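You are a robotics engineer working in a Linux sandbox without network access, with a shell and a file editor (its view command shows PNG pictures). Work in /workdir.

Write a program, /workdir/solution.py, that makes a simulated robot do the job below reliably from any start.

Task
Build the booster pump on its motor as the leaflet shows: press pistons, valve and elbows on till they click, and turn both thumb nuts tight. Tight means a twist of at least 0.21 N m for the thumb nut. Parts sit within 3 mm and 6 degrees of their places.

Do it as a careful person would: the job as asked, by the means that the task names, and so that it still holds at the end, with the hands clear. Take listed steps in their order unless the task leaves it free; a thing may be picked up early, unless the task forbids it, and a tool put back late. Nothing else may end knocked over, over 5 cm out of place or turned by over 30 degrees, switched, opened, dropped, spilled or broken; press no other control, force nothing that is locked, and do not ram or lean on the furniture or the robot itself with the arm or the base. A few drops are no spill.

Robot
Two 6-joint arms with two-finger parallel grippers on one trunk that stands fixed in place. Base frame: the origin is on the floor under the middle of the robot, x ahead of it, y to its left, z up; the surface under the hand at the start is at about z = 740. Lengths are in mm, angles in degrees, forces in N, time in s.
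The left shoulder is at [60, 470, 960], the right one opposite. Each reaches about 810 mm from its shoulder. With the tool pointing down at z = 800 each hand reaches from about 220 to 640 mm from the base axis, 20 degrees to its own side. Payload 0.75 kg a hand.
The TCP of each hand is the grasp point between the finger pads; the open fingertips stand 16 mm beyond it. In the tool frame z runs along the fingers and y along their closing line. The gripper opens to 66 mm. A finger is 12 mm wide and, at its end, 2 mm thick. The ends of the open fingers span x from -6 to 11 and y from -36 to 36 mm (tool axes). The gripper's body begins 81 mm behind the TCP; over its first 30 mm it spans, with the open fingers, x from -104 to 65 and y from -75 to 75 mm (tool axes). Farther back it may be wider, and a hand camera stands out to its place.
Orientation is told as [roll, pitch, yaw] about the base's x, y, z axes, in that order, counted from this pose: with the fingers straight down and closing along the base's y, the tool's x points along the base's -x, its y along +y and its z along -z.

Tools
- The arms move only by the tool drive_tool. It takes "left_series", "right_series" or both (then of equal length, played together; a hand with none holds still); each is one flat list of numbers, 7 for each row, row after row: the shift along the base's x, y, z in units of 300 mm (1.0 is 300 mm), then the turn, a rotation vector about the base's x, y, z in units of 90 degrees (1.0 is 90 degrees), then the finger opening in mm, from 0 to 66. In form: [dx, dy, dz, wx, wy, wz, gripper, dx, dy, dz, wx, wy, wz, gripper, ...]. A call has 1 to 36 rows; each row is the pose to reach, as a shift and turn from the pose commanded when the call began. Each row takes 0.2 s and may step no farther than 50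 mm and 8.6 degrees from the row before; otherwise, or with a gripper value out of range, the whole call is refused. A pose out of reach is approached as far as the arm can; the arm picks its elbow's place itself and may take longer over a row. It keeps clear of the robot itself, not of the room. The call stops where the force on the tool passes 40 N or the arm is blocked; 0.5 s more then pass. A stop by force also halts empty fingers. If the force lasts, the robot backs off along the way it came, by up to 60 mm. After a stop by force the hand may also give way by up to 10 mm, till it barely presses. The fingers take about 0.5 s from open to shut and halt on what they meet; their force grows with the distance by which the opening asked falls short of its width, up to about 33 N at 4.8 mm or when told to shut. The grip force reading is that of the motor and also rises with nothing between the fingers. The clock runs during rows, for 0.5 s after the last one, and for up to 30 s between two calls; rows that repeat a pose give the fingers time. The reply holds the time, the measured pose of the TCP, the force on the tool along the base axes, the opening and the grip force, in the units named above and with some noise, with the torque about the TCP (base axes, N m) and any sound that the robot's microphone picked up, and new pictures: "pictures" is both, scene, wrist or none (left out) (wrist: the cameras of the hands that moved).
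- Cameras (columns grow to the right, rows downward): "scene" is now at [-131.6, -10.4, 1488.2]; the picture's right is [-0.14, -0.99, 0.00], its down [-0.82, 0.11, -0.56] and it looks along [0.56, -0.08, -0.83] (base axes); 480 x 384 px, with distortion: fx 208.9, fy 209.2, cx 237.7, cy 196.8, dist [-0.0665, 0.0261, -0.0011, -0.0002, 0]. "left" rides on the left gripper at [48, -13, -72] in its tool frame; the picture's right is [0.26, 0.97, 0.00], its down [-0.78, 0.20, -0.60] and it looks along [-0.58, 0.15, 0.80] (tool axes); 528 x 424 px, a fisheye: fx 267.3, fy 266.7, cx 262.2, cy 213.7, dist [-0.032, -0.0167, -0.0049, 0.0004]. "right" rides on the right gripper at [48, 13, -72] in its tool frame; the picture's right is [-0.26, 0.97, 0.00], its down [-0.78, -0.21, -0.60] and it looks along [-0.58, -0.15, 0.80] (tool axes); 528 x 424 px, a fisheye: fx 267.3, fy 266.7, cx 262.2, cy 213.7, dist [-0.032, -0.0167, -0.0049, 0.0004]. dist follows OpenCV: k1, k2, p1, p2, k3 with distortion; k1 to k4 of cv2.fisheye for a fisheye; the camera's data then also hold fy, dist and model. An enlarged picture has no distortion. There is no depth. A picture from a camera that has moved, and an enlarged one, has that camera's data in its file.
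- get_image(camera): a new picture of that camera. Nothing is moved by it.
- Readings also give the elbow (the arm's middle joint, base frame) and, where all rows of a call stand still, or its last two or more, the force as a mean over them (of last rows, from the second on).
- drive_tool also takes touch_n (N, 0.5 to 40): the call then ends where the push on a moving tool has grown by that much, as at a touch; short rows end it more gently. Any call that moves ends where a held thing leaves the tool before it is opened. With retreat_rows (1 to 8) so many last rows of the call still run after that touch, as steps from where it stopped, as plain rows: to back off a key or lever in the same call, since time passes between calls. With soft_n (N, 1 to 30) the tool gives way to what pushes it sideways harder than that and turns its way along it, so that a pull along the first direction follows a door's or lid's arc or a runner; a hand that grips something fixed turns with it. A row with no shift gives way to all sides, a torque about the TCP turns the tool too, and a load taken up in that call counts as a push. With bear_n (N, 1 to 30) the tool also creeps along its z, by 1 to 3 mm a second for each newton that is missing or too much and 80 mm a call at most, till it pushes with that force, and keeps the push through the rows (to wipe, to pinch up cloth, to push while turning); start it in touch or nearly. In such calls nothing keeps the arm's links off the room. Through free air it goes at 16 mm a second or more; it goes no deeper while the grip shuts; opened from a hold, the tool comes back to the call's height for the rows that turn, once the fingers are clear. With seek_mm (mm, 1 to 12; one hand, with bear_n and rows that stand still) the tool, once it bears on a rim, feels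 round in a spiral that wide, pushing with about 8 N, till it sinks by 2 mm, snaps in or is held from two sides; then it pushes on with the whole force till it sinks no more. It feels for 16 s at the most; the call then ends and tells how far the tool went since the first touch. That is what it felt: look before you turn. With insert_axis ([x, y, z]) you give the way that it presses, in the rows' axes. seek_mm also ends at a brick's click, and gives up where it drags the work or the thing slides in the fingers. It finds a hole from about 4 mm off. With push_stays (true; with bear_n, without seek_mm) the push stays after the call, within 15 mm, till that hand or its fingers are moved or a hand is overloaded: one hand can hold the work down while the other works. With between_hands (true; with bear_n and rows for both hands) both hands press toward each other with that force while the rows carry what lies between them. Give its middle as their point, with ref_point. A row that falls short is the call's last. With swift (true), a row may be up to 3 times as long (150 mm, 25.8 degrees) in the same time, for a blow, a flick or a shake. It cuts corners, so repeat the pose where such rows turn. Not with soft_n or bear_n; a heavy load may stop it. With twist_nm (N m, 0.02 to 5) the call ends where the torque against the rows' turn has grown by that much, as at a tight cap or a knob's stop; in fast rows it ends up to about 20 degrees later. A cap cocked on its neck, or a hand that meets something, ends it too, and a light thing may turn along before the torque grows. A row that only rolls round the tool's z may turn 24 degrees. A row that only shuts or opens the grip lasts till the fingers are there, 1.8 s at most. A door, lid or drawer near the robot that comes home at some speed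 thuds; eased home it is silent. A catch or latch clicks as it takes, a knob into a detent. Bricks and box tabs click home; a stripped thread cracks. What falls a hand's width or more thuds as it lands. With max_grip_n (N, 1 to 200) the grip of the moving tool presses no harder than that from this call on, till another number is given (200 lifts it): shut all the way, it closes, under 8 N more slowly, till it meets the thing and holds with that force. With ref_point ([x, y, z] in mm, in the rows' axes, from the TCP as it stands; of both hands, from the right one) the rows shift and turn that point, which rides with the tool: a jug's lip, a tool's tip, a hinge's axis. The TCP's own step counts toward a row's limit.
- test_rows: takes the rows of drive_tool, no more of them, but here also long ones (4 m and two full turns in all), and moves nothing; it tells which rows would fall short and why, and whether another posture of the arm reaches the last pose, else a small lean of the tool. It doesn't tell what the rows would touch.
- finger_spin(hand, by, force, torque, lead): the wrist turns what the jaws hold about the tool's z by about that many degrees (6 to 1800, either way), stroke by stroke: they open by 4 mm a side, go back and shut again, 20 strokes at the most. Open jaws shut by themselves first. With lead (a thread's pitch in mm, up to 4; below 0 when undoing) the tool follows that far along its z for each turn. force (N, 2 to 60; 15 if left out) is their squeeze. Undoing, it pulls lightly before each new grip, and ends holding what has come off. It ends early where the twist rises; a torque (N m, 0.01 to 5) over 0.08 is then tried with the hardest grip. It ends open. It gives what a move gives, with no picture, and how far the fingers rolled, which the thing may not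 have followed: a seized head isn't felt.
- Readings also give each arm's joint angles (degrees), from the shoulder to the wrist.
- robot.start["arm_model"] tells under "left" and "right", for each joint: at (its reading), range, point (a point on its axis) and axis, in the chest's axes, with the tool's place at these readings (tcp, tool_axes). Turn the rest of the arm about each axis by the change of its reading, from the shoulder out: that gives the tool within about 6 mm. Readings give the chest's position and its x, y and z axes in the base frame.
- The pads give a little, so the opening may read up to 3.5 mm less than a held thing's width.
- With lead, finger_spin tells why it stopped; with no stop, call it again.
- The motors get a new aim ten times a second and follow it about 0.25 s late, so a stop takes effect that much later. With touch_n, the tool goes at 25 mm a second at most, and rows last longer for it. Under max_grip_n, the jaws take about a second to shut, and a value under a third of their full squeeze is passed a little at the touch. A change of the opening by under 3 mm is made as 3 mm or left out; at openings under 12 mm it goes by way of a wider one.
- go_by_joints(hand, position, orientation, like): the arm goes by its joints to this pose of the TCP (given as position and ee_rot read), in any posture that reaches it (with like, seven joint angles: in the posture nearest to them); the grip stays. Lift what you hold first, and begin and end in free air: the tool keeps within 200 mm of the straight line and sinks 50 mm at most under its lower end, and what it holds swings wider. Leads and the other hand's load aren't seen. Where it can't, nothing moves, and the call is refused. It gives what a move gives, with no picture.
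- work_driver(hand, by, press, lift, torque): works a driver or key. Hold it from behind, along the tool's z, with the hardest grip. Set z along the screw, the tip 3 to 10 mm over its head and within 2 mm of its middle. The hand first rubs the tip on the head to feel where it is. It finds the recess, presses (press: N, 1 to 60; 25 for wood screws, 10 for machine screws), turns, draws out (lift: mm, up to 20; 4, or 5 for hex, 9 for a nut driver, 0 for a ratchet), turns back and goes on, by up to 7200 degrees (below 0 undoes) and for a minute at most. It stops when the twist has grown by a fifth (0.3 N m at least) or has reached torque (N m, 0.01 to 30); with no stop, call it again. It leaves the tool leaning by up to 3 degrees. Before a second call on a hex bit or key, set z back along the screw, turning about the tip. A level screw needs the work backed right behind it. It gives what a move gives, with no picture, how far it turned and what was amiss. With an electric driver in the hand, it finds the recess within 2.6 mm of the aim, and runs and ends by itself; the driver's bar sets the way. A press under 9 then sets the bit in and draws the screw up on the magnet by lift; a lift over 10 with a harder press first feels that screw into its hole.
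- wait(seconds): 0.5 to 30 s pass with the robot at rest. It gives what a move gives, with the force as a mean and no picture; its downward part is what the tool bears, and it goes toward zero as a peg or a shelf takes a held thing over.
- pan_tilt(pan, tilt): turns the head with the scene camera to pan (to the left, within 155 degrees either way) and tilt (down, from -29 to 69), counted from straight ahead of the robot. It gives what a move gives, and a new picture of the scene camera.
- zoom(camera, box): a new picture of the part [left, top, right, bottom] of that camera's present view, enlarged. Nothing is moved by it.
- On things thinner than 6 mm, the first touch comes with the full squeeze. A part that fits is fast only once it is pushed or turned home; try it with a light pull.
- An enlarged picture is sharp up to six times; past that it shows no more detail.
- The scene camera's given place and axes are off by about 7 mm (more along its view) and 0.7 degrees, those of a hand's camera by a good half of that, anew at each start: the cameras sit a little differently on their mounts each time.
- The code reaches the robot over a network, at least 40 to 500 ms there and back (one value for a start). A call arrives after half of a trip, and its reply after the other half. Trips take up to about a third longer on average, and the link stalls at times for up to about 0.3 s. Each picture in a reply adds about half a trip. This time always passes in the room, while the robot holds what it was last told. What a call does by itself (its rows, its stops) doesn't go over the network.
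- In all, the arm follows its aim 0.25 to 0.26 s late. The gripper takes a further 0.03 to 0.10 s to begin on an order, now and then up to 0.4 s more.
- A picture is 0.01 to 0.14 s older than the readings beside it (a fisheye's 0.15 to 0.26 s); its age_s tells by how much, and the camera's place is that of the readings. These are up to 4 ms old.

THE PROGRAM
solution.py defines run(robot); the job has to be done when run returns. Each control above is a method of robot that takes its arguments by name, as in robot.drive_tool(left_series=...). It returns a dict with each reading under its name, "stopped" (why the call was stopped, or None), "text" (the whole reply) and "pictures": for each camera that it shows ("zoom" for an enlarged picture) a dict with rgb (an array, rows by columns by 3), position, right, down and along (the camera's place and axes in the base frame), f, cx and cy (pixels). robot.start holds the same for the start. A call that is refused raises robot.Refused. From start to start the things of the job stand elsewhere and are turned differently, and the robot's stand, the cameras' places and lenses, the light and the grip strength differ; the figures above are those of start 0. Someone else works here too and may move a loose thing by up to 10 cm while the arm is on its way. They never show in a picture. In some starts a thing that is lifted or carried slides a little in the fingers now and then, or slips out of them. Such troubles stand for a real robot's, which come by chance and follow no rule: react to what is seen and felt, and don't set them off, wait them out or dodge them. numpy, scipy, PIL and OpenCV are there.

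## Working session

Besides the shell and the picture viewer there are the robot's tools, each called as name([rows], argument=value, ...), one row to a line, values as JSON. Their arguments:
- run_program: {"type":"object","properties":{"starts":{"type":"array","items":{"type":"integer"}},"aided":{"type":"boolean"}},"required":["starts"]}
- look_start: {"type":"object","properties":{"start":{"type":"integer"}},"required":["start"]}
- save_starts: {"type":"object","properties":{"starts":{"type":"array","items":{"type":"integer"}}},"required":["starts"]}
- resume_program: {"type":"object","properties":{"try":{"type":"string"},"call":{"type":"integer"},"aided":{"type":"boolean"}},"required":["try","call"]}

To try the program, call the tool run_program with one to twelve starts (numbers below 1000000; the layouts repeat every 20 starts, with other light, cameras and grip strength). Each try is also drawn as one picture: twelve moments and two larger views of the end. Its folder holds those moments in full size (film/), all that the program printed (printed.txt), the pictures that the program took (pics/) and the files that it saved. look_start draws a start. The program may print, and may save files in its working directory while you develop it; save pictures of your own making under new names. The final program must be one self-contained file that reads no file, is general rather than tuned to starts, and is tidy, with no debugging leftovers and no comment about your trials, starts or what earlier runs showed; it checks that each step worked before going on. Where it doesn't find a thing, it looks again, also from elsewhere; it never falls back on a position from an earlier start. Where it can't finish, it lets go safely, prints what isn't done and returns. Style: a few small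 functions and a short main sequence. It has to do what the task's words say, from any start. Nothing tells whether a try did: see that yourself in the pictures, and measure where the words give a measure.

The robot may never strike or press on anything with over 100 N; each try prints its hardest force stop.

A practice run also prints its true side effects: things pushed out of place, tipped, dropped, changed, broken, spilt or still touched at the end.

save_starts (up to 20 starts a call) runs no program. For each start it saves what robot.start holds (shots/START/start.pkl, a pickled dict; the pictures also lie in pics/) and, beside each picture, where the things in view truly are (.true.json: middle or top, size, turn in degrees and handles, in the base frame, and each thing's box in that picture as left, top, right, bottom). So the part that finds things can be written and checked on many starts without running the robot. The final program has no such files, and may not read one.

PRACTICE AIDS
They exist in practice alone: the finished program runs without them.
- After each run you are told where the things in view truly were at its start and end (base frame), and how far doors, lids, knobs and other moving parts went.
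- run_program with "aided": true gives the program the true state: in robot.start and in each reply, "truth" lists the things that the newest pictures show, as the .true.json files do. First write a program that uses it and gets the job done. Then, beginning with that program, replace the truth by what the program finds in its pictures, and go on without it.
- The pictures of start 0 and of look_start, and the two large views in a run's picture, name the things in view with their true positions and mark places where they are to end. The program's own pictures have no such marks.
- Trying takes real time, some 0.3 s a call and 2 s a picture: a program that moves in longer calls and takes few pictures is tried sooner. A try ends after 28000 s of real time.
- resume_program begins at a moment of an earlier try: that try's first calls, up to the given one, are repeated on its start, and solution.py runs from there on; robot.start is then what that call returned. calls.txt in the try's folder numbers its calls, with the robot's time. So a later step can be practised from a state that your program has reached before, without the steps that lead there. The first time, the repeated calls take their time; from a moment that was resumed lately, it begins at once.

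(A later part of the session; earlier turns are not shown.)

```bash
cd /workdir; cat src/d_belief.py src/e_vision.py
```

```text
# ---------------------------------------------------------------- where things are

def spread(shift, turn):
    """Standard deviations of a pose; each is one number or three."""
    return np.r_[np.broadcast_to(shift, 3), np.broadcast_to(turn, 3)].astype(float)


class Belief:
    """A Kalman filter of the errors of all frames, six numbers for each."""

    def __init__(self):
        self.frames, self.cov = [], np.zeros((0, 0))

    def add(self, frame):
        self.frames.append(frame)
        self.cov = np.pad(self.cov, (0, 6))
        return slice(len(self.cov) - 6, len(self.cov))

    def learn(self, H, information, pull):
        """Takes in a measurement of H times the errors; pull is its information times its value."""
        cross = self.cov @ H.T
        gain = cross @ inv(np.eye(6) + information @ H @ cross)
        step = gain @ pull
        self.cov -= gain @ information @ cross.T
        self.cov = (self.cov + self.cov.T) / 2 + np.diag((.04 * step) ** 2)
        for frame in self.frames:
            frame.correct(step[frame.slot])


class Frame:
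    """A pose in a parent frame, or in the room."""

    def __init__(self, belief, parent, local, doubt):
        self.belief, self.slot = belief, belief.add(self)
        self.put(parent, local, doubt)

    def put(self, parent, local, doubt):
        self.parent, self.local = parent, local
        self.belief.cov[self.slot] = self.belief.cov[:, self.slot] = 0
        self.loosen(doubt)

    @property
    def T(self):
        return self.parent.T @ self.local if self.parent else self.local

    def jacobian(self):
        J = carried(self.local) @ self.parent.jacobian() if self.parent else np.zeros((6, len(self.belief.cov)))
        J[:, self.slot] += np.eye(6)
        return J

    def correct(self, step):
        self.local = self.local @ twist(step)

    def seen_from(self, other):
        """This frame's pose in another one, and how that depends on the errors."""
        if other is None:
            return self.T, self.jacobian()
        T = inv(other.T) @ self.T
        return T, self.jacobian() - carried(T) @ other.jacobian()

    def loosen(self, doubt, along=(0, 0, 0)):
        """Adds doubt along this frame's axes, and along a vector in the room."""
        vector = np.r_[np.dot(along, self.T[:3, :3]), 0, 0, 0] if any(along) else np.zeros(6)
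        self.belief.cov[self.slot, self.slot] += np.diag(doubt ** 2) + np.outer(vector, vector)

    def ride_on(self, parent):
        self.local, H = self.seen_from(parent)
        self.parent, cov = parent, self.belief.cov
        cov[self.slot] = H @ cov
        cov[:, self.slot] = cov @ H.T

    def expect(self, other, T, doubt):
        """Takes in that this frame lies at about T in another one."""
        present, H = self.seen_from(other)
        information = np.diag(doubt ** -2)
        self.belief.learn(H, information, information @ untwist(inv(present) @ T))


class Joints(Frame):
    """The true pose of a tool. Its errors are the offsets of the joints' readings."""

    def __init__(self, belief, linkage):
        super().__init__(belief, None, None, spread(1, (3, 2.5, 2.5)))
        self.linkage, self.read, self.offsets = linkage, np.zeros(6), np.zeros(6)

    @property
    def T(self):
        return self.linkage.forward(self.read + self.offsets)

    def jacobian(self):
        J = np.zeros((6, len(self.belief.cov)))
        J[:, self.slot] = self.linkage.jacobian(self.read + self.offsets)
        return J

    def correct(self, step):
        self.offsets = self.offsets + step


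class Flex(Frame):
    """What the offsets do not explain. It changes as the arm moves."""
    DOUBT = spread(.6, .15)

    def __init__(self, belief, parent):
        super().__init__(belief, parent, np.eye(4), self.DOUBT)

    def fade(self, travel):
        kept = np.exp(-travel / 80)
        self.local = twist(kept * untwist(self.local))
        self.belief.cov[self.slot] *= kept
        self.belief.cov[:, self.slot] *= kept
        self.loosen(self.DOUBT * np.sqrt(1 - kept ** 2))


class Part(Frame):
    def __init__(self, belief, kind):
        super().__init__(belief, None, np.eye(4), spread(0, 0))
        self.kind, self.solids = kind, kind.solids


class Fingers(Frame):
    def __init__(self, belief, parent):
        super().__init__(belief, parent, TIP, spread(.7, .2))
        self.opening = 66

    @property
    def solids(self):
        return gripper(round(self.opening, 1))


# ---------------------------------------------------------------- pictures

def camera_pose(data):
    axes = np.array([data["right"], data["down"], data["along"]]).T
    return pose(Rotation.from_matrix(axes).as_matrix(), data["position"])


class Picture:
    """A picture without distortion, and how well shapes fit it. Poses are in the camera's frame."""
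    WAYS = compass(22.5)[:8]

    def __init__(self, rgb, f, cx, cy):
        self.f, self.middle = f, np.array([cx, cy])
        self.image = cv2.GaussianBlur(rgb.astype(np.float32), (0, 0), .7)
        self.size = np.array(rgb.shape[1::-1])
        self.maps = {}

    def pixels(self, points):
        return points[..., :2] / points[..., 2:] * self.f + self.middle

    def sample(self, uv):
        uv = uv.astype(np.float32)
        return cv2.remap(self.image, uv[..., 0], uv[..., 1], cv2.INTER_CUBIC, borderMode=cv2.BORDER_REPLICATE)

    def in_view(self, points, T, solids, others, border=4):
        """Which points of a shape at T are in the picture and hidden neither by it nor by others."""
        ahead, eye = moved(T, points), inv(T)[:3, 3]
        uv = self.pixels(ahead)
        seen = (ahead[:, 2] > 15) & ((uv > border) & (uv < self.size - 1 - border)).all(1)
        for solid in solids:
            seen[seen] = ~solid.hides(points[seen], eye, -.25)
        for place, shape, margin in others:
            back = inv(place)
            for solid in shape:
                seen[seen] = ~solid.hides(moved(back, ahead[seen]), back[:3, 3], margin)
        return seen

    def outline(self, solids, T, others=(), border=4):
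        """The points and directions of the edges in view."""
        points, tangents = (np.vstack(each) for each in zip(*(s.edges(inv(T)[:3, 3]) for s in solids)))
        seen = self.in_view(points, T, solids, others, border)
        return points[seen], tangents[seen]

    def project(self, points, tangents, T):
        uv = self.pixels(moved(T, points))
        along = self.pixels(moved(T, points + .05 * tangents)) - uv
        return uv, along[:, ::-1] * [1, -1] / (norm(along, axis=1)[:, None] + 1e-12)

    def nearest_edges(self, uv, normals, reach):
        """How far along each normal an edge lies, and how strong it is."""
        steps = np.arange(-reach - 1.5, reach + 1.6, .5)
        line, aside = uv[:, None] + steps[:, None] * normals[:, None], (normals[:, ::-1] * [1.2, -1.2])[:, None]
        left, middle, right = (self.sample(line + k * aside) for k in (-1, 0, 1))
        profile = (left + middle + right) / 3
        slope = norm(profile[:, 2:] - profile[:, :-2], axis=2)
        before, peak, after, steps = slope[:, :-2], slope[:, 1:-1], slope[:, 2:], steps[2:-2]
        is_edge = (peak >= before) & (peak > after) & (peak > 2.5) & (peak > .7 * norm(left - right, axis=2)[:, 2:-2])
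        merit = is_edge * np.sqrt(peak) * np.exp(-1.5 * (steps / reach) ** 2)
        best = np.arange(len(uv)), merit.argmax(1)
        bulge = np.minimum(before - 2 * peak + after, -1e-6)[best]
        return steps[best[1]] + np.clip(.25 * (before - after)[best] / bulge, -.5, .5), (peak * is_edge)[best]

    def edge_maps(self, shrink):
        """For each of eight ways: how much the shrunk picture has an edge across it."""
        if shrink not in self.maps:
            image = cv2.GaussianBlur(self.image, (0, 0), .5 * shrink)[::shrink, ::shrink]
            gx, gy = cv2.Sobel(image, -1, 1, 0) / 8, cv2.Sobel(image, -1, 0, 1) / 8
            slopes = np.array([norm(gx * c + gy * s, axis=2) for c, s in self.WAYS], np.float32)
            nearby = cv2.GaussianBlur(slopes.max(0), (0, 0), 2)
            clear = np.clip((slopes - np.roll(slopes, 4, 0)) / (nearby + 3), 0, 1)
            self.maps[shrink] = [np.pad(cv2.GaussianBlur(m, (0, 0), .8), 100, constant_values=.1) for m in clear]
        return self.maps[shrink]

    def colour_map(self, colour, shrink):
        if (colour, shrink) not in self.maps:
            self.maps[colour, shrink] = np.pad(likeness(self.image[::shrink, ::shrink], colour), 100)
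        return self.maps[colour, shrink]

    def shifted(self, maps, uv, reach, shrink):
        """The mean of the maps, each at its pixel, for all shifts up to reach; gives the shifts too."""
        r = int(min(np.ceil(reach / shrink), 48))
        corners = np.clip((uv / shrink).round().astype(int), -50, self.size // shrink + 50) + 100 - r
        total = np.zeros((2 * r + 1, 2 * r + 1), np.float32)
        for values, (x, y) in zip(maps, corners.tolist()):
            total += values[y:y + 2 * r + 1, x:x + 2 * r + 1]
        return np.dstack(np.mgrid[-r:r + 1, -r:r + 1][::-1]) * shrink, total / len(uv)

    def shifted_edges(self, points, tangents, T, reach, shrink):
        uv, normals = self.project(points, tangents, T)
        maps = self.edge_maps(shrink)
        return self.shifted([maps[way] for way in np.abs(normals @ self.WAYS.T).argmax(1)], uv, reach, shrink)

    def shifted_paint(self, paint, T, reach, shrink):
        return np.mean([self.shifted(itertools.repeat(self.colour_map(colour, shrink)), self.pixels(moved(T, points)),
                                     reach, shrink)[1] for colour, points in paint], 0)

    def slopes(self, points, T):
        """How the pixels of some points move with the pose."""
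        return np.stack([self.pixels(moved(T @ twist(step), points)) - self.pixels(moved(T, points))
                         for step in np.eye(6) * 1e-3], -1) * 1e3

    def guesses(self, solids, T, cov, others):
        """The likeliest poses near T, from random ones each shifted over the picture."""
        points, tangents = self.outline(solids, T, others, border=-20)
        if len(points) < 12:
            return []
        points, tangents = (a[::1 + len(points) // 150] for a in (points, tangents))
        slopes = self.slopes(points, T)
        H = slopes.mean(0)
        scatter = H @ cov @ H.T + np.eye(2)
        gain = cov @ H.T @ inv(scatter)
        rest = cov - gain @ H @ cov
        reach, warp = 3.5 * np.sqrt(np.trace(scatter)), np.sqrt(np.einsum("nij,jk,nik->", slopes, rest, slopes) / len(points))
        shrink = int(np.clip(max(reach / 48, warp / 4, self.f / T[2, 3] / 4) + .7, 1, 6))
        random, found = np.random.default_rng(0), []
        for i in range(int(np.clip(6 * (warp / shrink) ** 2, 1, 120))):
            step = random.multivariate_normal(np.zeros(6), rest, check_valid="ignore") * (i > 0)
            shifts, scores = self.shifted_edges(points, tangents, T @ twist(step), reach, shrink)
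            scores -= .006 * ((shifts @ inv(scatter)) * shifts).sum(2)
            for _ in range(2):
                best = np.unravel_index(scores.argmax(), scores.shape)
                found.append((scores[best], T @ twist(step + gain @ shifts[best])))
                scores[norm(shifts - shifts[best], axis=2) < 3.5 * shrink] = -1
        found.sort(key=lambda each: -each[0])
        return [(guess, 3 * shrink) for score, guess in found[:6] if score > .7 * found[0][0]]

    def refine(self, solids, start, reach, T, cov, others=()):
        """Fits a shape's edges from a start; T and cov are what is known beforehand."""
        prior, pose_now = inv(cov + 1e-6 * np.eye(6)), start
        close = max(1, .2 * self.f / T[2, 3])
        for turn, reach in enumerate(np.geomspace(max(reach, 2.5 * close), 2 * close, 6)):
            if turn % 3 == 0:
                points, tangents = self.outline(solids, pose_now, others)
            if len(points) < 12:
                return Fit(T, 0, 0, None, None)
            uv, normals = self.project(points, tangents, pose_now)
            offsets, strength = self.nearest_edges(uv, normals, reach)
            J, step = np.einsum("ni,nij->nj", normals, self.slopes(points, pose_now)), np.zeros(6)
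            away = untwist(inv(T) @ pose_now)
            for _ in range(4):
                miss = offsets - J @ step
                weight = np.minimum(strength / 12, 1) / (1 + (miss / (.3 * reach)) ** 2) ** 2 / close ** 2
                step = solve(J.T * weight @ J + prior, J.T @ (weight * offsets) - prior @ away)
            pose_now = pose_now @ twist(step)
        share, information = np.mean((strength > 0) & (abs(miss) < close)), J.T * weight @ J
        surprise = (away + step) @ prior @ (away + step)
        pull = information @ away + J.T @ (weight * offsets)
        return Fit(pose_now, share, share - .004 * surprise, *self.temper(information, pull, points, pose_now))

    def temper(self, information, pull, points, T):
        """Allows for the shapes being slightly off, which tells most along the line of sight."""
        middle = points.mean(0)
        size = 2 * np.sqrt(points.var(0).sum())
        sight = inv(T)[:3, 3] - middle
        errors = np.c_[np.diag(spread(.08, 8 / size + .03)), np.r_[sight * .25 / size, 0, 0, 0]]
        errors = carried(at(*-middle)) @ errors
        softer = inv(np.eye(6) + information @ errors @ errors.T)
        return softer @ information, softer @ pull

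    def fit(self, solids, T, cov, others=()):
        fits = [self.refine(solids, guess, reach, T, cov, others) for guess, reach in self.guesses(solids, T, cov, others)]
        return max(fits, key=lambda fit: fit.merit, default=Fit(T, 0, 0, None, None))

    def colours(self, points, T):
        return self.sample(self.pixels(moved(T, points))[None])[0]

    def painted(self, paint, T, others=()):
        """How well the colours of a part at T are there, from 0 to 1."""
        shown = [(colour, points[self.in_view(points, T, (), others)]) for colour, points in paint]
        return np.mean([np.median(likeness(self.colours(points, T), colour)) for colour, points in shown if len(points)] or 0)


def likeness(rgb, colour):
    red, green, blue = np.moveaxis(np.log((np.maximum(rgb, 0) + 8) / np.add(colour, 8)), -1, 0)
    return 1 / (1 + ((red - green) / .25) ** 2 + ((green - blue) / .35) ** 2 + (green / .6) ** 2)


Fit = collections.namedtuple("Fit", "T share merit information pull")


def stitched(tiles):
    """One picture from several enlargements by a camera that stood still."""
    f = min(tile["f"] for tile in tiles)
    lows = np.array([-np.array([t["cx"], t["cy"]]) * f / t["f"] for t in tiles])
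    highs = lows + [np.array(t["rgb"].shape[1::-1]) * f / t["f"] for t in tiles]
    middle, size = -lows.min(0), np.ptp(np.vstack([lows, highs]), axis=0).astype(int).tolist()
    total = 0
    for tile, low in zip(tiles, lows):
        fade = np.outer(*(np.bartlett(n) for n in tile["rgb"].shape[:2]))[..., None] ** 2
        warp = np.c_[np.eye(2) * f / tile["f"], low + middle]
        total = total + cv2.warpAffine(np.dstack([tile["rgb"] * fade, fade]), warp, size)
    return Picture(total[..., :3] / (total[..., 3:] + 1e-12), f, *middle)


def search(picture, camera, kind, place, extent):
    """Where a kind of part may stand upright in a rectangle of the table: scores and fits, the best first."""
    view, z = inv(camera), TABLE_Z + kind.rests
    scale = picture.f / moved(view, [*place, z])[2]
    shrink = int(np.clip(scale * np.interp(kind.radius, (7, 50), (.9, 1.6)) + .5, 1, 6))
    cells = [middle + half * ((np.arange(n) + .5) * 2 / n - 1)
             for middle, half, n in zip(place, extent, np.ceil(np.divide(extent, 35 * shrink / scale)))]
    found, kept = [], []
    for x, y, yaw in itertools.product(*cells, np.arange(0, kind.period or 1, np.interp(kind.radius, (20, 50), (15, 7.5)))):
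        T = view @ at(x, y, z, yaw)
        points, tangents = picture.outline(kind.solids, T, border=-80)
        if len(points) < 12:
            continue
        shifts, scores = picture.shifted_edges(*(a[::1 + len(points) // 100] for a in (points, tangents)), T, 999, shrink)
        scores *= picture.shifted_paint(kind.paint, T, 999, shrink)
        peaks = np.flatnonzero(scores == cv2.dilate(scores, np.ones((9, 9))))
        for i in peaks[np.argsort(-scores.flat[peaks])[:5]]:
            ray = camera[:3, :3] @ [*(picture.pixels(T[:3, 3]) + shifts.reshape(-1, 2)[i] - picture.middle), picture.f]
            found.append((scores.flat[i], camera[:3, 3] + ray * (z - camera[2, 3]) / ray[2], yaw))
    for score, spot, yaw in sorted(found, key=lambda each: -each[0])[:400]:
        if len(kept) < 14 and all(norm(spot - T[:3, 3]) > 10 or abs(wrap(yaw - yaw_of(T), kind.period or 1)) > 25 for T in kept):
            kept.append(at(*spot, yaw))
    fits = [picture.fit(kind.solids, view @ T, np.diag(spread((4, 4, 4), (1, 1, 5)) ** 2)) for T in kept]
    return sorted(((fit.share * picture.painted(kind.paint, fit.T), fit) for fit in fits), key=lambda each: -each[0])
```

```bash
cd /workdir; cat src/f_robot.py src/g_rig.py
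```

```text
# ---------------------------------------------------------------- cameras and arms

class Camera(Frame):
    def __init__(self, rig, name, parent, local, doubt):
        super().__init__(rig.belief, parent, local, doubt)
        self.rig, self.name, lens = rig, name, rig.robot.start["pictures"][name]
        self.size = np.array(lens["rgb"].shape[1::-1])
        self.matrix = np.array([[lens["f"], 0, lens["cx"]], [0, lens["fy"], lens["cy"]], [0, 0, 1]])
        self.dist, self.fisheye = np.array(lens["dist"], float), lens["model"] == "fisheye"

    def frame_around(self, points):
        """The corners of the part of the plain picture that shows some points."""
        ahead = moved(inv(self.T), points)[None]
        ahead[..., 2] = np.maximum(ahead[..., 2], 10)
        project = cv2.fisheye.projectPoints if self.fisheye else cv2.projectPoints
        uv = project(ahead, np.zeros(3), np.zeros(3), self.matrix, self.dist)[0].reshape(-1, 2)
        return np.clip(uv.min(0), 0, self.size), np.clip(uv.max(0), 0, self.size)

    def zoom(self, middle, size):
        corner = np.clip(middle - size / 2, 0, self.size - size)
        tile = self.rig.call("zoom", camera=self.name, box=np.r_[corner, corner + size].tolist())["pictures"]["zoom"]
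        for arm in self.rig.arms:
            if arm.camera is self:
                arm.stands_at(camera_pose(tile) @ inv(arm.mount))
        return tile

    def picture(self, points, border=10):
        low, high = self.frame_around(points)
        tile = self.zoom((low + high) / 2, np.full(2, np.clip((high - low).max() + 2 * border, 90, 400)))
        return Picture(tile["rgb"], tile["f"], tile["cx"], tile["cy"])

    def panorama(self, points):
        low, high = self.frame_around(points)
        size = self.size / 4.8
        counts = np.maximum(np.ceil((high - low) / (.92 * size)), 1).astype(int)
        return stitched([self.zoom(low + (high - low) * (np.array(cell) + .5) / counts, size) for cell in np.ndindex(*counts)])


class Arm:
    """An arm and its hand. Each joint trails its command by a lead, and by its play against the way it last went."""
    PLAY = np.array([.09, .4, .2, .12, .16, .12])
    NO_STEP = np.array([.03, .04, .06, .1, .08, .25])
    EASE = np.array([.12, .2, .12, .5, .5, 1])
    STIFFNESS = np.array([5, 5.5, 6, 2, 2.7, 1])

    def __init__(self, rig, side):
        start = rig.robot.start
        self.rig, self.side = rig, side
        self.linkage = Linkage(np.add(start["arm_model"][side]["point"][1], start["chest position"]).round())
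        self.joints = Joints(rig.belief, self.linkage)
        self.wrist = Flex(rig.belief, self.joints)
        self.fingers = Fingers(rig.belief, self.wrist)
        self.mount = inv(self.read_pose(start)) @ camera_pose(start["pictures"][side])
        self.camera = Camera(rig, side, self.wrist, self.mount, spread(3, .45))
        self.take(start)
        self.command = self.aim = self.joints.read
        self.lead = self.way = np.zeros(6)
        self.opening, self.held = 66, None

    def read_pose(self, reply):
        turn = Rotation.from_euler("xyz", reply[self.side + "_ee_rot"], degrees=True)
        return pose(turn.as_matrix(), reply[self.side + "_position"]) @ DOWN

    def stands_at(self, T):
        before, self.joints.read = self.joints.read, self.linkage.inverse(T)
        self.wrist.fade(.5 + 4 * norm(self.joints.read - before))

    def take(self, reply):
        self.stands_at(self.read_pose(reply))
        self.force, self.twist = np.array(reply[self.side + "_ft_force"]), reply[self.side + "_torque"][2]
        self.fingers.opening = reply[self.side + "_opening"]

    def joints_for(self, frame, T):
        """The readings at which a frame that rides on the hand is at T."""
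        return self.linkage.inverse(T @ inv(frame.T) @ self.joints.T) - self.joints.offsets

    def send(self, aims, **options):
        """Commands some joint positions in turn; tells whether the call ran through."""
        steps = [self.command]
        for aim in np.clip(aims, LOWEST - 3, HIGHEST + 3):
            steps += self.linkage.steps(steps[-1], aim)
        for first in range(1, len(steps), 24):
            origin, poses = self.linkage.forward(self.command), [self.linkage.forward(q) for q in steps[first:first + 24]]
            rows = [[*(T - origin)[:3, 3] / 300, *untwist(T @ inv(origin))[3:] / 90, self.opening] for T in poses]
            reply = self.rig.call("drive_tool", **{self.side + "_series": np.ravel(rows).tolist()}, **options)
            self.command = steps[first:first + 24][-1]
            if reply["stopped"] or "out of reach" in reply["text"]:
                self.command = self.aim = self.joints.read
                if self.held and "left the tool" in reply["text"]:
                    self.lose_hold()
                return False
        return True

    def squashes(self, part):
        return self.held is part and part.kind.soft and self.fingers.opening < part.kind.width - 3.6

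    def lose_hold(self):
        part, self.held = self.held, None
        self.rig.lose(part, "slipped out of the fingers")

    def follow(self, path, free=True, **options):
        """Goes through some joint readings. In free air it learns the lead anew."""
        aims = []
        for joints in path:
            moving = abs(joints - self.aim) > self.NO_STEP
            self.way, self.aim = np.where(moving, np.sign(joints - self.aim), self.way), np.where(moving, joints, self.aim)
            aims.append(joints + self.lead + self.way * self.PLAY)
        done = self.send(aims, **options)
        if done and free:
            self.learn_lead()
        return done

    def learn_lead(self):
        self.aim, self.lead = self.joints.read, self.command - self.joints.read - self.way * self.PLAY

    def line_to(self, frame, T, speed=20):
        """The joint readings along a straight line of a frame that rides on the hand; it slows toward the end."""
        here = frame.T
        change = untwist(inv(here) @ T)
        length = max(norm(change[:3]), 4 * norm(change[3:]))
        shares = 1 - np.linspace(1, 0, int(1.5 * length / speed) + 2 + (length > 6))[1:] ** 1.5
        return [self.joints_for(frame, here @ twist(share * change)) for share in shares]

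    def swing_to(self, frame, T, floor):
        """Like line_to, but by the joints. The shoulder keeps the frame over the height that floor gives for each place."""
        start, goal, here = self.joints.read, self.joints_for(frame, T), frame.T
        on_hand, path = (inv(self.joints.T) @ here)[:, 3], []
        count = int(max(norm((T - here)[:3, 3]) / 22, abs(goal - start).max() / 5)) + 3
        for share in (1 - np.cos(np.linspace(0, np.pi, count + 1)[1:])) / 2:
            joints = start + share * (goal - start)
            there = (self.linkage.forward(joints + self.joints.offsets) @ on_hand)[:3]
            lowest = max(floor(there), min(here[2, 3], T[2, 3]))
            joints[1] -= np.degrees(max(lowest - there[2], 0) / norm((there - self.linkage.shoulder)[:2]))
            path.append(joints)
        return path

    def move(self, path):
        if not self.follow(path):
            raise Trouble(f"the {self.side} arm was stopped")

    def go(self, frame, T):
        self.move(self.line_to(frame, T))

    def nudge(self, frame, T, height=1.):
        """A small step of an upright frame toward T, most of it by the light joints; height is how little that counts."""
        here = frame.T
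        J = carried(inv(self.joints.T) @ here @ pose(here[:3, :3].T, 0)) @ self.linkage.jacobian(self.joints.read + self.joints.offsets)
        off = np.r_[(T - here)[:3, 3], untwist(T @ inv(here))[3:]]
        J, off = (np.divide(a.T, (.3, .3, height, 1.2, 1.2, .6)).T for a in (J, off))
        self.move([self.joints.read + solve(J.T @ J + np.diag(self.EASE ** -2), J.T @ off)])

    def settle(self, frame, T, within, tries=4):
        """Corrects till a frame that rides on the hand is at T; its height counts less."""
        for _ in range(tries):
            aside = (frame.T - T)[:3, 3]
            if max(norm(aside[:2]) / within, abs(aside[2]) / (.6 + within), norm(untwist(inv(T) @ frame.T)[3:]) / 1.5) < 1:
                return
            self.nudge(frame, T, .6)

    def bear(self, rest, load):
        """A step toward pressing straight down with a load."""
        J = self.joints.T[:3, :3] @ self.linkage.jacobian(self.joints.read)[:3]
        self.send([self.command + np.degrees(J.T @ (self.force - rest.force - [0, 0, load])) / 1000 / self.STIFFNESS])

    def rest(self):
        """The readings in free air, to compare with later."""
        return Rest(self.force, self.lead)

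    def load(self, rest):
        return (self.force - rest.force)[2]

    def relax(self, rest):
        self.aim, self.lead, self.way = self.joints.read, rest.lead, np.zeros(6)
        self.follow([self.aim], free=False)

    def grip(self, opening, force=200):
        self.opening = opening
        self.send([self.command] * 2, max_grip_n=force)


Rest = collections.namedtuple("Rest", "force lead")


def within_limits(joints):
    return ((joints > LOWEST) & (joints < HIGHEST)).all()


# ---------------------------------------------------------------- seeing

KIT = [MOTOR, BEARING, WOBBLE, HOUSING, DIAPHRAGM, *[PISTON] * 4, VALVE_PLATE, VALVE, GASKET, HEAD, *[NUT, ELBOW] * 2]
BENCH = (470, -50), (250, 510)


class Rig:
    """The robot, with all that it believes of itself and the parts."""

    def __init__(self, robot):
        self.robot, self.belief = robot, Belief()
        self.left, self.right = self.arms = Arm(self, "left"), Arm(self, "right")
        self.neck = Frame(self.belief, None, camera_pose(robot.start["pictures"]["scene"]), spread(0, 0))
        self.scene = Camera(self, "scene", self.neck, np.eye(4), spread((6, 6, 9), .6))
        self.parts, self.lost = [], [Part(self.belief, kind) for kind in KIT]
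        self.motor = self.lost[0]
        self.clutter, self.doubted, self.label, self.clicked = None, [], 0, False

    def call(self, tool, **arguments):
        try:
            reply = getattr(self.robot, tool)(**arguments)
        except self.robot.Refused as refusal:
            raise Trouble(f"{tool} was refused: {refusal}")
        if "left_position" in reply:
            for arm in self.arms:
                arm.take(reply)
        self.clicked |= any(sound in str(reply.get("heard")) for sound in ("snap", "click"))
        return reply

    def other(self, arm):
        return self.left if arm is self.right else self.right

    def lose(self, part, how):
        """Gives up what is known of a part's place, and ends the attempt."""
        if part in self.parts:
            part.ride_on(None)
            self.parts.remove(part)
            self.lost.append(part)
            self.doubted.append(part.T[:3, 3])
        raise Trouble(f"the {part.kind.name} {how}")

    def hiders(self, camera, thing):
        """What may stand between a camera and a thing."""
        view, place = inv(camera.T), thing.T[:3, 3]
        return [(view @ other.T, other.solids, .8 if isinstance(other, Fingers) else -.25)
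                for other in self.parts + [arm.fingers for arm in self.arms]
                if other is not thing and norm(other.T[:3, 3] - place) < (400 if isinstance(other, Fingers) else 130)]

    def locate(self, picture, camera, thing):
        """Fits a thing to a picture and takes that in, if it fits."""
        T, H = thing.seen_from(camera)
        fit = picture.fit(thing.solids, T, H @ self.belief.cov @ H.T + np.diag(spread(.1, .05) ** 2), self.hiders(camera, thing))
        fits = fit.merit >= (.4 if isinstance(thing, Fingers) else .5)
        if fits:
            self.belief.learn(H, fit.information, fit.pull)
        return fits

    def around(self, camera, part):
        """Points round where a camera expects a part, the wider the more that is in doubt."""
        H = part.seen_from(camera)[1][:3]
        half = part.kind.radius + 2 + 2 * np.sqrt(np.trace(H @ self.belief.cov @ H.T))
        return moved(part.T, np.vstack([np.c_[compass(45) * half, np.full(8, z)] for z in (part.kind.bottom, part.kind.height)]))

    def look(self, camera, part, *doubts):
        """Looks at a part, allowing for one more doubt each time, till it fits."""
        for doubt in doubts:
            part.loosen(doubt)
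            if self.locate(camera.picture(self.around(camera, part)), camera, part):
                return True
        return False


def spot_parts(rig, picture, camera, kinds, place, extent):
    """Searches a picture for parts of some kinds; yields each new one's kind and its pose in the camera's frame."""
    found = [(score * .8 ** sum(norm(moved(camera.T, fit.T[:3, 3]) - spot) < 15 for spot in rig.doubted), kind, fit.T)
             for kind in kinds for score, fit in search(picture, camera.T, kind, place, extent)]
    for score, kind, T in sorted(found, key=lambda each: -each[0]):
        behind = moved(camera.T, 1.2 * moved(T, [[0, 0, kind.height / 2]]))
        hidden = (solid.hides(moved(inv(part.T), behind), (inv(part.T) @ camera.T)[:3, 3], 2)[0]
                  for part in rig.parts for solid in part.solids)
        if score > .35 and (kind is MOTOR or not any(hidden)):
            yield kind, T


def adopt(rig, picture, camera, part, T):
    """Takes in that a lost part stands upright where a picture shows it."""
    seen_before, kind = part.T[2, 3] > 0, part.kind
    if kind is MOTOR and abs(wrap(yaw_of(camera.T @ T) - yaw_of(part.T))) > 90:
        T = T @ at(yaw=180)
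    rig.lost.remove(part)
    rig.parts.append(part)
    part.put(camera, T, spread(1.5, 2))
    part.loosen(spread(0, 0), .02 * (part.T - camera.T)[:3, 3])
    rig.locate(picture, camera, part)
    part.ride_on(None)
    level, doubt = (TRAY_DEPTH, 4) if seen_before and kind is not MOTOR else (kind.rests, .5)
    part.expect(None, at(*part.T[:2, 3], TABLE_Z + level, yaw_of(part.T)), spread((999, 999, doubt), (.15, .15, 999)))


def views(rig):
    """Pictures of the bench from one place after another, each with its camera and the area to search."""
    for arm in rig.arms:
        park(rig, arm)
    for turned in (False, True):
        if turned:
            rig.neck.local = camera_pose(rig.call("pan_tilt", pan=-4, tilt=50)["pictures"]["scene"])
        yield rig.scene.panorama(corners_of((*BENCH[0], TABLE_Z + 25), (*BENCH[1], 25))), rig.scene, *BENCH
    for arm, side in ((rig.right, -1), (rig.left, 1)):
        for y in (290, 50):
            place = np.add(rig.motor.T[:2, 3] if rig.motor in rig.parts else BENCH[0], (-20, side * y))
            travel(rig, arm, arm.fingers, viewpoint(arm, (*place, TABLE_Z), 0, (5, 15, 25, 35), (380, 450, 520)))
            yield arm.camera.panorama(corners_of((*place, TABLE_Z), (150, 150, 0))), arm.camera, place, (150, 150)
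        park(rig, arm)


def find(rig):
    """Searches for the lost parts, the motor first, till all are found or no view is left."""
    for picture, camera, place, extent in views(rig):
        for kinds in ({MOTOR}, set(KIT) - {MOTOR}):
            for kind, T in spot_parts(rig, picture, camera, kinds & {part.kind for part in rig.lost}, place, extent):
                part = next((part for part in rig.lost if part.kind is kind), None)
                if part:
                    adopt(rig, picture, camera, part, T)
        if camera is rig.scene and rig.motor in rig.parts:
            rig.label += label_side(picture, camera, rig.motor)
            rig.clutter = clutter(picture, camera, rig.motor)
        if not rig.lost:
            return
    if rig.motor in rig.lost:
        raise Trouble("the motor is not to be seen")


def clutter(picture, camera, motor):
    """The points of the table that do not look like the mat on which the motor stands."""
    view, points = inv(camera.T), grid(motor.T[:2, 3], 280, 5)
    around_base = moved(motor.T, np.c_[compass(10) * (105, 85), np.full(36, MOTOR.bottom)])
    mat = np.median(picture.colours(around_base, view), 0)
    return points[likeness(picture.colours(np.c_[points, np.full(len(points), TABLE_Z)], view), mat) < .35]


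def label_side(picture, camera, motor):
    """Evidence that the label is on the motor's -y side (above 0) or opposite (below 0)."""
    T, votes = motor.seen_from(camera)[0], 0
    eye = inv(T)[:2, 3]
    for side, angle in itertools.product((-1, 1), np.radians(np.arange(-36, 37, 6))):
        outward = side * np.array([np.sin(angle), -np.cos(angle)])
        points = np.array([[*outward * 33.8, z] for z in (-38, -44, -60, -66, -78, -84)])
        if outward @ eye > .5 * norm(eye) and picture.in_view(points, T, motor.solids, ()).all():
            light = picture.colours(points, T).mean(1) + 10
            votes += side * np.clip(np.log(np.median(light[:4]) / light[4:].mean()) - .45, -.45, .45)
    return votes


def calibrate(rig, arm):
    """Learns the errors of an arm and its camera from the motor and the hand's own fingers."""
    camera, motor, seen = arm.camera, rig.motor, 0
    rig.locate(camera.picture(moved(arm.fingers.T, corners_of((0, 0, -14), (12, 42, 18)))), camera, arm.fingers)
    for turn, leans in ((0, (20, 30, 40, 50)), (-35, (5, 15, 25, 40, 55)), (35, (25, 35, 45, 55)), (0, (45, 55)),
                        (20, (10, 25, 40, 55))):
        travel(rig, arm, arm.fingers, viewpoint(arm, motor.T[:3, 3], turn, leans, (270, 320, 380, 450)))
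        picture = camera.picture(rig.around(camera, motor), 0)
        if rig.locate(picture, camera, motor):
            seen += 1
            rig.label += label_side(picture, camera, motor)
        if seen == 4:
            break
    if seen < 3:
        rig.lose(motor, f"is not where the {arm.side} hand's camera expects it")
```

```bash
cd /workdir; cat src/h_plan.py src/j_nuts.py src/z_main.py
```

```text
# ---------------------------------------------------------------- planning

LEANS = np.arange(0, 47, 5.)
HANDOVER_COST = 6
DECK_EDGE = np.linspace((197, -600, 820), (197, 600, 820), 150)


def joints_at(arm, T):
    return arm.linkage.inverse(T @ inv(TIP)) - arm.joints.offsets


def strain(arm, T):
    """How awkward a pose of the fingertips is for fine work; infinite where the arm is all but stretched."""
    joints = joints_at(arm, T)
    _, _, elbow, roll, bend, spin = joints
    if not within_limits(joints) or elbow < 33:
        return np.inf
    return (roll / 70) ** 2 + (spin / 130) ** 2 + (max(52 - elbow, 0) / 10) ** 2 + (max(30 - bend, 0) / 10) ** 2


def floor(rig, place):
    """The least height at which to travel over a place."""
    tops = [part.T[2, 3] + part.kind.height for part in rig.parts if isinstance(part.parent, Part)]
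    return np.interp(norm(place[:2] - rig.motor.T[:2, 3]), (135, 230), (max([FLANGE_Z + STUD_TIP, *tops]) + 20, TABLE_Z + 62))


def clearance(T, opening, points):
    """How near the gripper comes to some points or its body to the table, with its fingertips at T."""
    solids, near = gripper(opening), moved(inv(T), points)
    body = min(moved(T, solid.skin)[:, 2].min() for solid in PALM) - TABLE_Z - TRAY_DEPTH - 8
    near = near[norm(near - [0, 0, -70], axis=1) < 165]
    return min([body] + [solid.distance(near).min() for solid in solids if len(near)])


def obstacles(rig, part):
    return np.vstack([DECK_EDGE] + [moved(other.T, other.kind.skin) for other in rig.parts if other is not part])


def cost(arm, T, rise, opening, points):
    """How badly the fingertips come down to T, with care over the last rise mm."""
    poses = T, at(z=rise) @ T
    total = max(strain(arm, each) for each in poses)
    if total == np.inf or joints_at(arm, at(z=max(floor(arm.rig, T[:3, 3]) - T[2, 3], rise) + 10) @ T)[2] < 22:
        return np.inf
    room = min(clearance(each, opening, points) for each in poses)
    return np.inf if room < .3 else total + 6 / room


def grip_pose(lean, depth):
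    """The fingertips' pose in a hold's frame, with their lowest corner at depth and their pads across its axis."""
    rim = np.vstack([np.linspace(FINGER[i], FINGER[j], 100) for i, j in ((4, 0), (0, 1), (1, 5))])
    rim = moved(leaning(0, lean), rim)
    ahead = rim[rim[:, 2] <= rim[:, 2].min() + 3.5, 0]
    return at(-(ahead.min() + ahead.max()) / 2, 0, depth - rim[:, 2].min()) @ leaning(0, lean)


def best_turn(arm, kind, T, grip, rise, opening, points):
    """The cost and the pose of the easiest of a part's like poses."""
    return least((cost(arm, T @ at(yaw=yaw) @ grip, rise, opening, points), T @ at(yaw=yaw))
                 for yaw in np.arange(0, 359, kind.period or 15))


def lies_flat(kind, T):
    """Whether a part is too thin to be held unless the fingertips touch what it lies on."""
    return kind.grip_z < 0 and T[2, 3] < TABLE_Z + STAND_HEIGHT - 3.5


def plan_leg(rig, part, start, goal, entry):
    """The cost, the arm and the fingertips' pose in the part's frame of the best way from start to goal."""
    kind, points, best = part.kind, obstacles(rig, part), (np.inf, None, None)
    for lean, (askew, hold) in itertools.product(LEANS, kind.holds):
        grip = hold @ grip_pose(lean, 0 if lies_flat(kind, start) else kind.grip_z)
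        for arm in rig.arms:
            total = askew + (lean / 30) ** 2
            for T, rise, opening in ((goal, entry + 10, kind.ajar), (start, 40, kind.ajar + 5)):
                more, turned = best_turn(arm, kind, T, grip, rise, opening, points) if total < best[0] else (np.inf, T)
                total += more
            best = least([best, (total, arm, inv(start) @ turned @ grip)])
    return best


def free_places(rig, part, count):
    """Some poses on the bare mat in which a part has room, well within reach of both arms."""
    taken = KDTree(np.vstack([rig.clutter, obstacles(rig, part)[:, :2]]))
    spots, places = grid(rig.motor.T[:2, 3], 225, 15), []
    far = np.max([norm(spots - arm.linkage.shoulder[:2], axis=1) for arm in rig.arms], 0)
    for yaw in np.arange(0, part.kind.period or 1, 30):
        outline = moved(at(yaw=yaw), part.kind.skin[::1 + len(part.kind.skin) // 60])[:, :2]
        room = taken.query(spots[:, None] + outline)[0].min(1)
        merit = np.where((room > 9) & (spots[:, 0] > DECK_EDGE[0, 0] + 120), 4 * np.minimum(room, 25) - far, -np.inf)
        for _ in range(count):
            if merit.max() > -np.inf:
                places.append(at(*spots[merit.argmax()], TABLE_Z, yaw))
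                merit[norm(spots - places[-1][:2, 3], axis=1) < 50] = -np.inf
    return places


def plan_route(rig, part, goal, entry):
    """The arm and the grip to pick a part with and, where one grip will not do, a place to put it down on the way."""
    best = (*plan_leg(rig, part, part.T, goal, entry), None)
    for place in free_places(rig, part, 2) if best[0] > HANDOVER_COST + 8 else ():
        total, arm, grip = plan_leg(rig, part, part.T, place, 20)
        if total + HANDOVER_COST < best[0]:
            best = least([best, (total + HANDOVER_COST + plan_leg(rig, part, place, goal, entry)[0], arm, grip, place)])
    if best[0] == np.inf:
        raise Trouble(f"there is no way to grip the {part.kind.name}")
    return best[1:]


def travel(rig, arm, frame, T, opening=66):
    """Brings a frame that rides on the hand to T, over the parts and round or over the motor; opening is for an empty hand."""
    for _ in range(2):
        short = floor(rig, frame.T[:3, 3]) - frame.T[2, 3]
        if short > 7:
            arm.go(frame, at(z=short) @ frame.T)
    if not arm.held:
        arm.opening = opening
    over = at(z=max(floor(rig, T[:3, 3]) - T[2, 3], 0)) @ T
    arm.move(arm.swing_to(frame, over, functools.partial(floor, rig)))
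    if over[2, 3] > T[2, 3]:
        arm.go(frame, T)


def viewpoint(arm, target, turn, leans, distances):
    """A pose of the fingertips from which the hand's camera looks past them at a point."""
    mount = arm.camera.seen_from(arm.fingers)[0]
    poses = [at(*target) @ leaning(arm.linkage.heading(target) + turn, lean) @ at(*-moved(mount, [0, -.28 * far, .96 * far]))
             for far, lean in itertools.product(distances, leans)]
    return least((max(strain(arm, T), 5), T) for T in poses)[1]


def stand_at(rig, arm, T):
    if norm((T - arm.fingers.T)[:3, 3]) > 35:
        travel(rig, arm, arm.fingers, T)


def park(rig, arm):
    stand_at(rig, arm, at(380, arm.linkage.shoulder[1], 990) @ leaning(0, 10))


def watch(rig, arm):
    """Puts a hand where its camera sees the top of the pump from the side."""
    stand_at(rig, arm, viewpoint(arm, moved(rig.motor.T, [0, 0, 45]), 0, (38, 45, 52), (320, 360, 400, 450)))
# ---------------------------------------------------------------- turning the nuts

NUT_SEAT, THREAD, PITCH = 58, 6.6, 1
NUT_OPEN, NUT_GRIP_Z, LIGHT_GRIP = 42, 4, 6
TIGHT = .32


def sweep(rig, arm, nut, lean):
    """The longest clockwise run of headings over which the fingers can hold a nut."""
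    grip, points, low = grip_pose(lean, NUT_GRIP_Z), obstacles(rig, nut), moved(rig.motor.T, [*nut.local[:2, 3], NUT_SEAT])
    headings = arm.linkage.heading(low) + np.arange(150, -151, -7.5)
    runs = itertools.groupby(headings, lambda heading: cost(arm, at(*low, heading) @ grip, THREAD, NUT_OPEN, points) < 9)
    return max((list(run) for free, run in runs if free), key=len, default=[])


def check_nut(rig, arm, nut):
    """Looks where a nut is now; the motor may have shifted under it."""
    nut.loosen(spread((0, 0, .3), (0, 0, 8)))
    for shift in (.3, 3):
        rig.motor.loosen(spread((shift, shift, 0), (0, 0, .7 * shift)))
        picture = arm.camera.picture(moved(nut.T, corners_of((0, 0, 0), (24, 24, 14))))
        if rig.locate(picture, arm.camera, nut):
            rig.locate(picture, arm.camera, next(part for part in rig.parts if part.kind is HEAD))
            return
    raise Trouble("the thumb nut is not where it was")


def plan_turning(rig, nut):
    """The arm, its grip and the headings of a stroke: long strokes count, and a small lean."""
    sweeps = [(arm, lean, sweep(rig, arm, nut, lean)) for arm, lean in itertools.product(rig.arms, np.arange(0, 56, 5))]
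    _, arm, lean, headings = least((lean / 3.5 - min(len(run), 28) - 99 * (len(run) > 8), arm, lean, run) for arm, lean, run in sweeps)
    if len(headings) < 5:
        raise Trouble("no hand has room to turn the thumb nut")
    return arm, grip_pose(lean, NUT_GRIP_Z), np.array(headings)


def around_nut(nut, grip, heading, rise=0):
    return at(*nut.T[:3, 3] + [0, 0, rise], heading) @ grip


def arc(arm, nut, grip, headings, rise):
    return [arm.joints_for(arm.fingers, around_nut(nut, grip, heading, rise)) for heading in headings]


def turn_lightly(arm, nut, grip, headings):
    """One stroke with a grip that slips once the nut is down; it keeps the fingers level with the nut."""
    arm.grip(0, LIGHT_GRIP)
    rise = -1
    for stations in np.array_split(headings[1:], 1 + len(headings) // 10):
        if not arm.follow(arc(arm, nut, grip, stations, rise), free=False):
            return
        rise -= np.clip(.8 * (arm.fingers.T - around_nut(nut, grip, stations[-1]))[2, 3], -2, 2)


def turn_firmly(arm, nut, grip, headings, idle):
    """One stroke in small steps with the full grip; tells whether the twist grew enough over that of a running nut."""
    arm.grip(0)
    for joints in arc(arm, nut, grip, np.arange(headings[0], headings[-1], -3)[1:], -.5):
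        if not arm.follow([joints], free=False):
            return False
        if arm.twist > TIGHT + max(idle, .05):
            return True
    return False


def turn_back(rig, arm, nut, grip, headings):
    """Opens the fingers, goes back to the beginning of a stroke and looks at the nut."""
    arm.grip(NUT_OPEN)
    turned = (headings[0] - yaw_of(arm.fingers.T @ inv(grip)) + 30) % 360 - 30
    arm.move(arc(arm, nut, grip, headings[headings >= headings[0] - max(turned, 0)][::-1], 1))
    check_nut(rig, arm, nut)
    arm.settle(arm.fingers, around_nut(nut, grip, headings[0]), 1.5, 3)


def tighten(rig, nut):
    """Runs a nut down lightly till it sinks no more, then turns it on firmly till it is tight."""
    arm, grip, headings = plan_turning(rig, nut)
    check_motor(rig, rig.other(arm))
    park(rig, rig.other(arm))
    travel(rig, arm, arm.fingers, around_nut(nut, grip, headings[0], 25), NUT_OPEN)
    check_nut(rig, arm, nut)
    arm.settle(arm.fingers, around_nut(nut, grip, headings[0], 16), 2.5)
    arm.go(arm.fingers, around_nut(nut, grip, headings[0], 3))
    arm.settle(arm.fingers, around_nut(nut, grip, headings[0]), 1.5, 3)
    turns = np.ptp(headings) / 360
    heights, twists, lately = [nut.local[2, 3]], [], int(np.ceil(.7 / turns))
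    while len(heights) <= lately or heights[-1] > NUT_SEAT + 2.5 or heights[-1 - lately] - heights[-1] > .3 * PITCH:
        if len(heights) * turns * PITCH > 2 * THREAD:
            raise Trouble("the thumb nut does not run down")
        turn_lightly(arm, nut, grip, headings)
        twists.append(arm.twist)
        nut.local = nut.local @ at(z=-min(.8 * PITCH * turns, heights[-1] - NUT_SEAT))
        turn_back(rig, arm, nut, grip, headings)
        heights.append(nut.local[2, 3])
    for _ in range(int(np.ceil(3 / turns))):
        if turn_firmly(arm, nut, grip, headings, np.median(twists)):
            return let_go(arm, NUT_OPEN)
        turn_back(rig, arm, nut, grip, headings)
    raise Trouble("the thumb nut does not get tight")
# ---------------------------------------------------------------- the job

def leaflet(facing):
    """The steps: a part's kind, what it goes on, its seat there, and how far above that it is first guided."""
    return [(BEARING, MOTOR, at(), 10.7), (WOBBLE, MOTOR, at(z=4), 8), (HOUSING, MOTOR, at(), STUD_TIP),
            (DIAPHRAGM, MOTOR, at(z=20), STUD_TIP - 20), *((PISTON, DIAPHRAGM, at(x, y, 3), 6) for x, y in PEGS),
            (VALVE_PLATE, MOTOR, at(z=23), STUD_TIP - 23), (VALVE, VALVE_PLATE, at(z=15), 6),
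            (GASKET, MOTOR, at(z=38), STUD_TIP - 38), (HEAD, MOTOR, at(z=40), STUD_TIP - 40),
            *((NUT, MOTOR, at(x, 0, NUT_SEAT + THREAD), STUD_TIP - NUT_SEAT - THREAD) for x in STUDS),
            *((ELBOW, HEAD, at(0, y, 24, facing), 13.3) for y in SPIGOTS)]


def get_ready(rig):
    find(rig)
    for arm in rig.arms:
        calibrate(rig, arm)
        watch(rig, arm)


def stand_back(rig):
    """Puts down what a hand still holds, and gets both hands clear."""
    for arm in rig.arms:
        if arm.held:
            check_hold(rig, arm, arm.held)
            x, y, z = place = arm.held.T[:3, 3]
            arm.go(arm.held, at(x, y, max(z, floor(rig, place)), yaw_of(arm.held.T)))
        elif arm.fingers.T[2, 3] < floor(rig, arm.fingers.T[:3, 3]):
            let_go(arm, min(arm.fingers.opening + 10, 66))
    for arm in rig.arms:
        if arm.held:
            park(rig, rig.other(arm))
            if rig.motor in rig.lost:
                find(rig)
            put_down(rig, arm, arm.held, free_places(rig, arm.held, 8))
    for arm in rig.arms:
        park(rig, arm)


def persist(rig, action, *arguments):
    """Does something; after trouble it stands back and tries again. Tells whether it worked."""
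    for _ in range(4):
        try:
            action(rig, *arguments)
            return True
        except Trouble as trouble:
            print(f"Trouble: {trouble}.")
            if action is not stand_back:
                persist(rig, stand_back)
    return False


def do_step(rig, kind, on, seat, entry):
    part = next(part for part in rig.parts + rig.lost if part.kind is kind and part.parent is None)
    support = next(part for part in rig.parts + rig.lost if part.kind is on)
    return persist(rig, mount, part, support, seat, entry) and (kind is not NUT or persist(rig, tighten, part))


def run(robot):
    rig = Rig(robot)
    ready = persist(rig, get_ready)
    steps = leaflet(facing=180 * (rig.label < 0))
    while ready and steps and do_step(rig, *steps[0]):
        steps.pop(0)
    persist(rig, stand_back)
    print("Not done: " + ", ".join(kind.name for kind, *_ in steps) + "." if steps else "The pump is built.")
```

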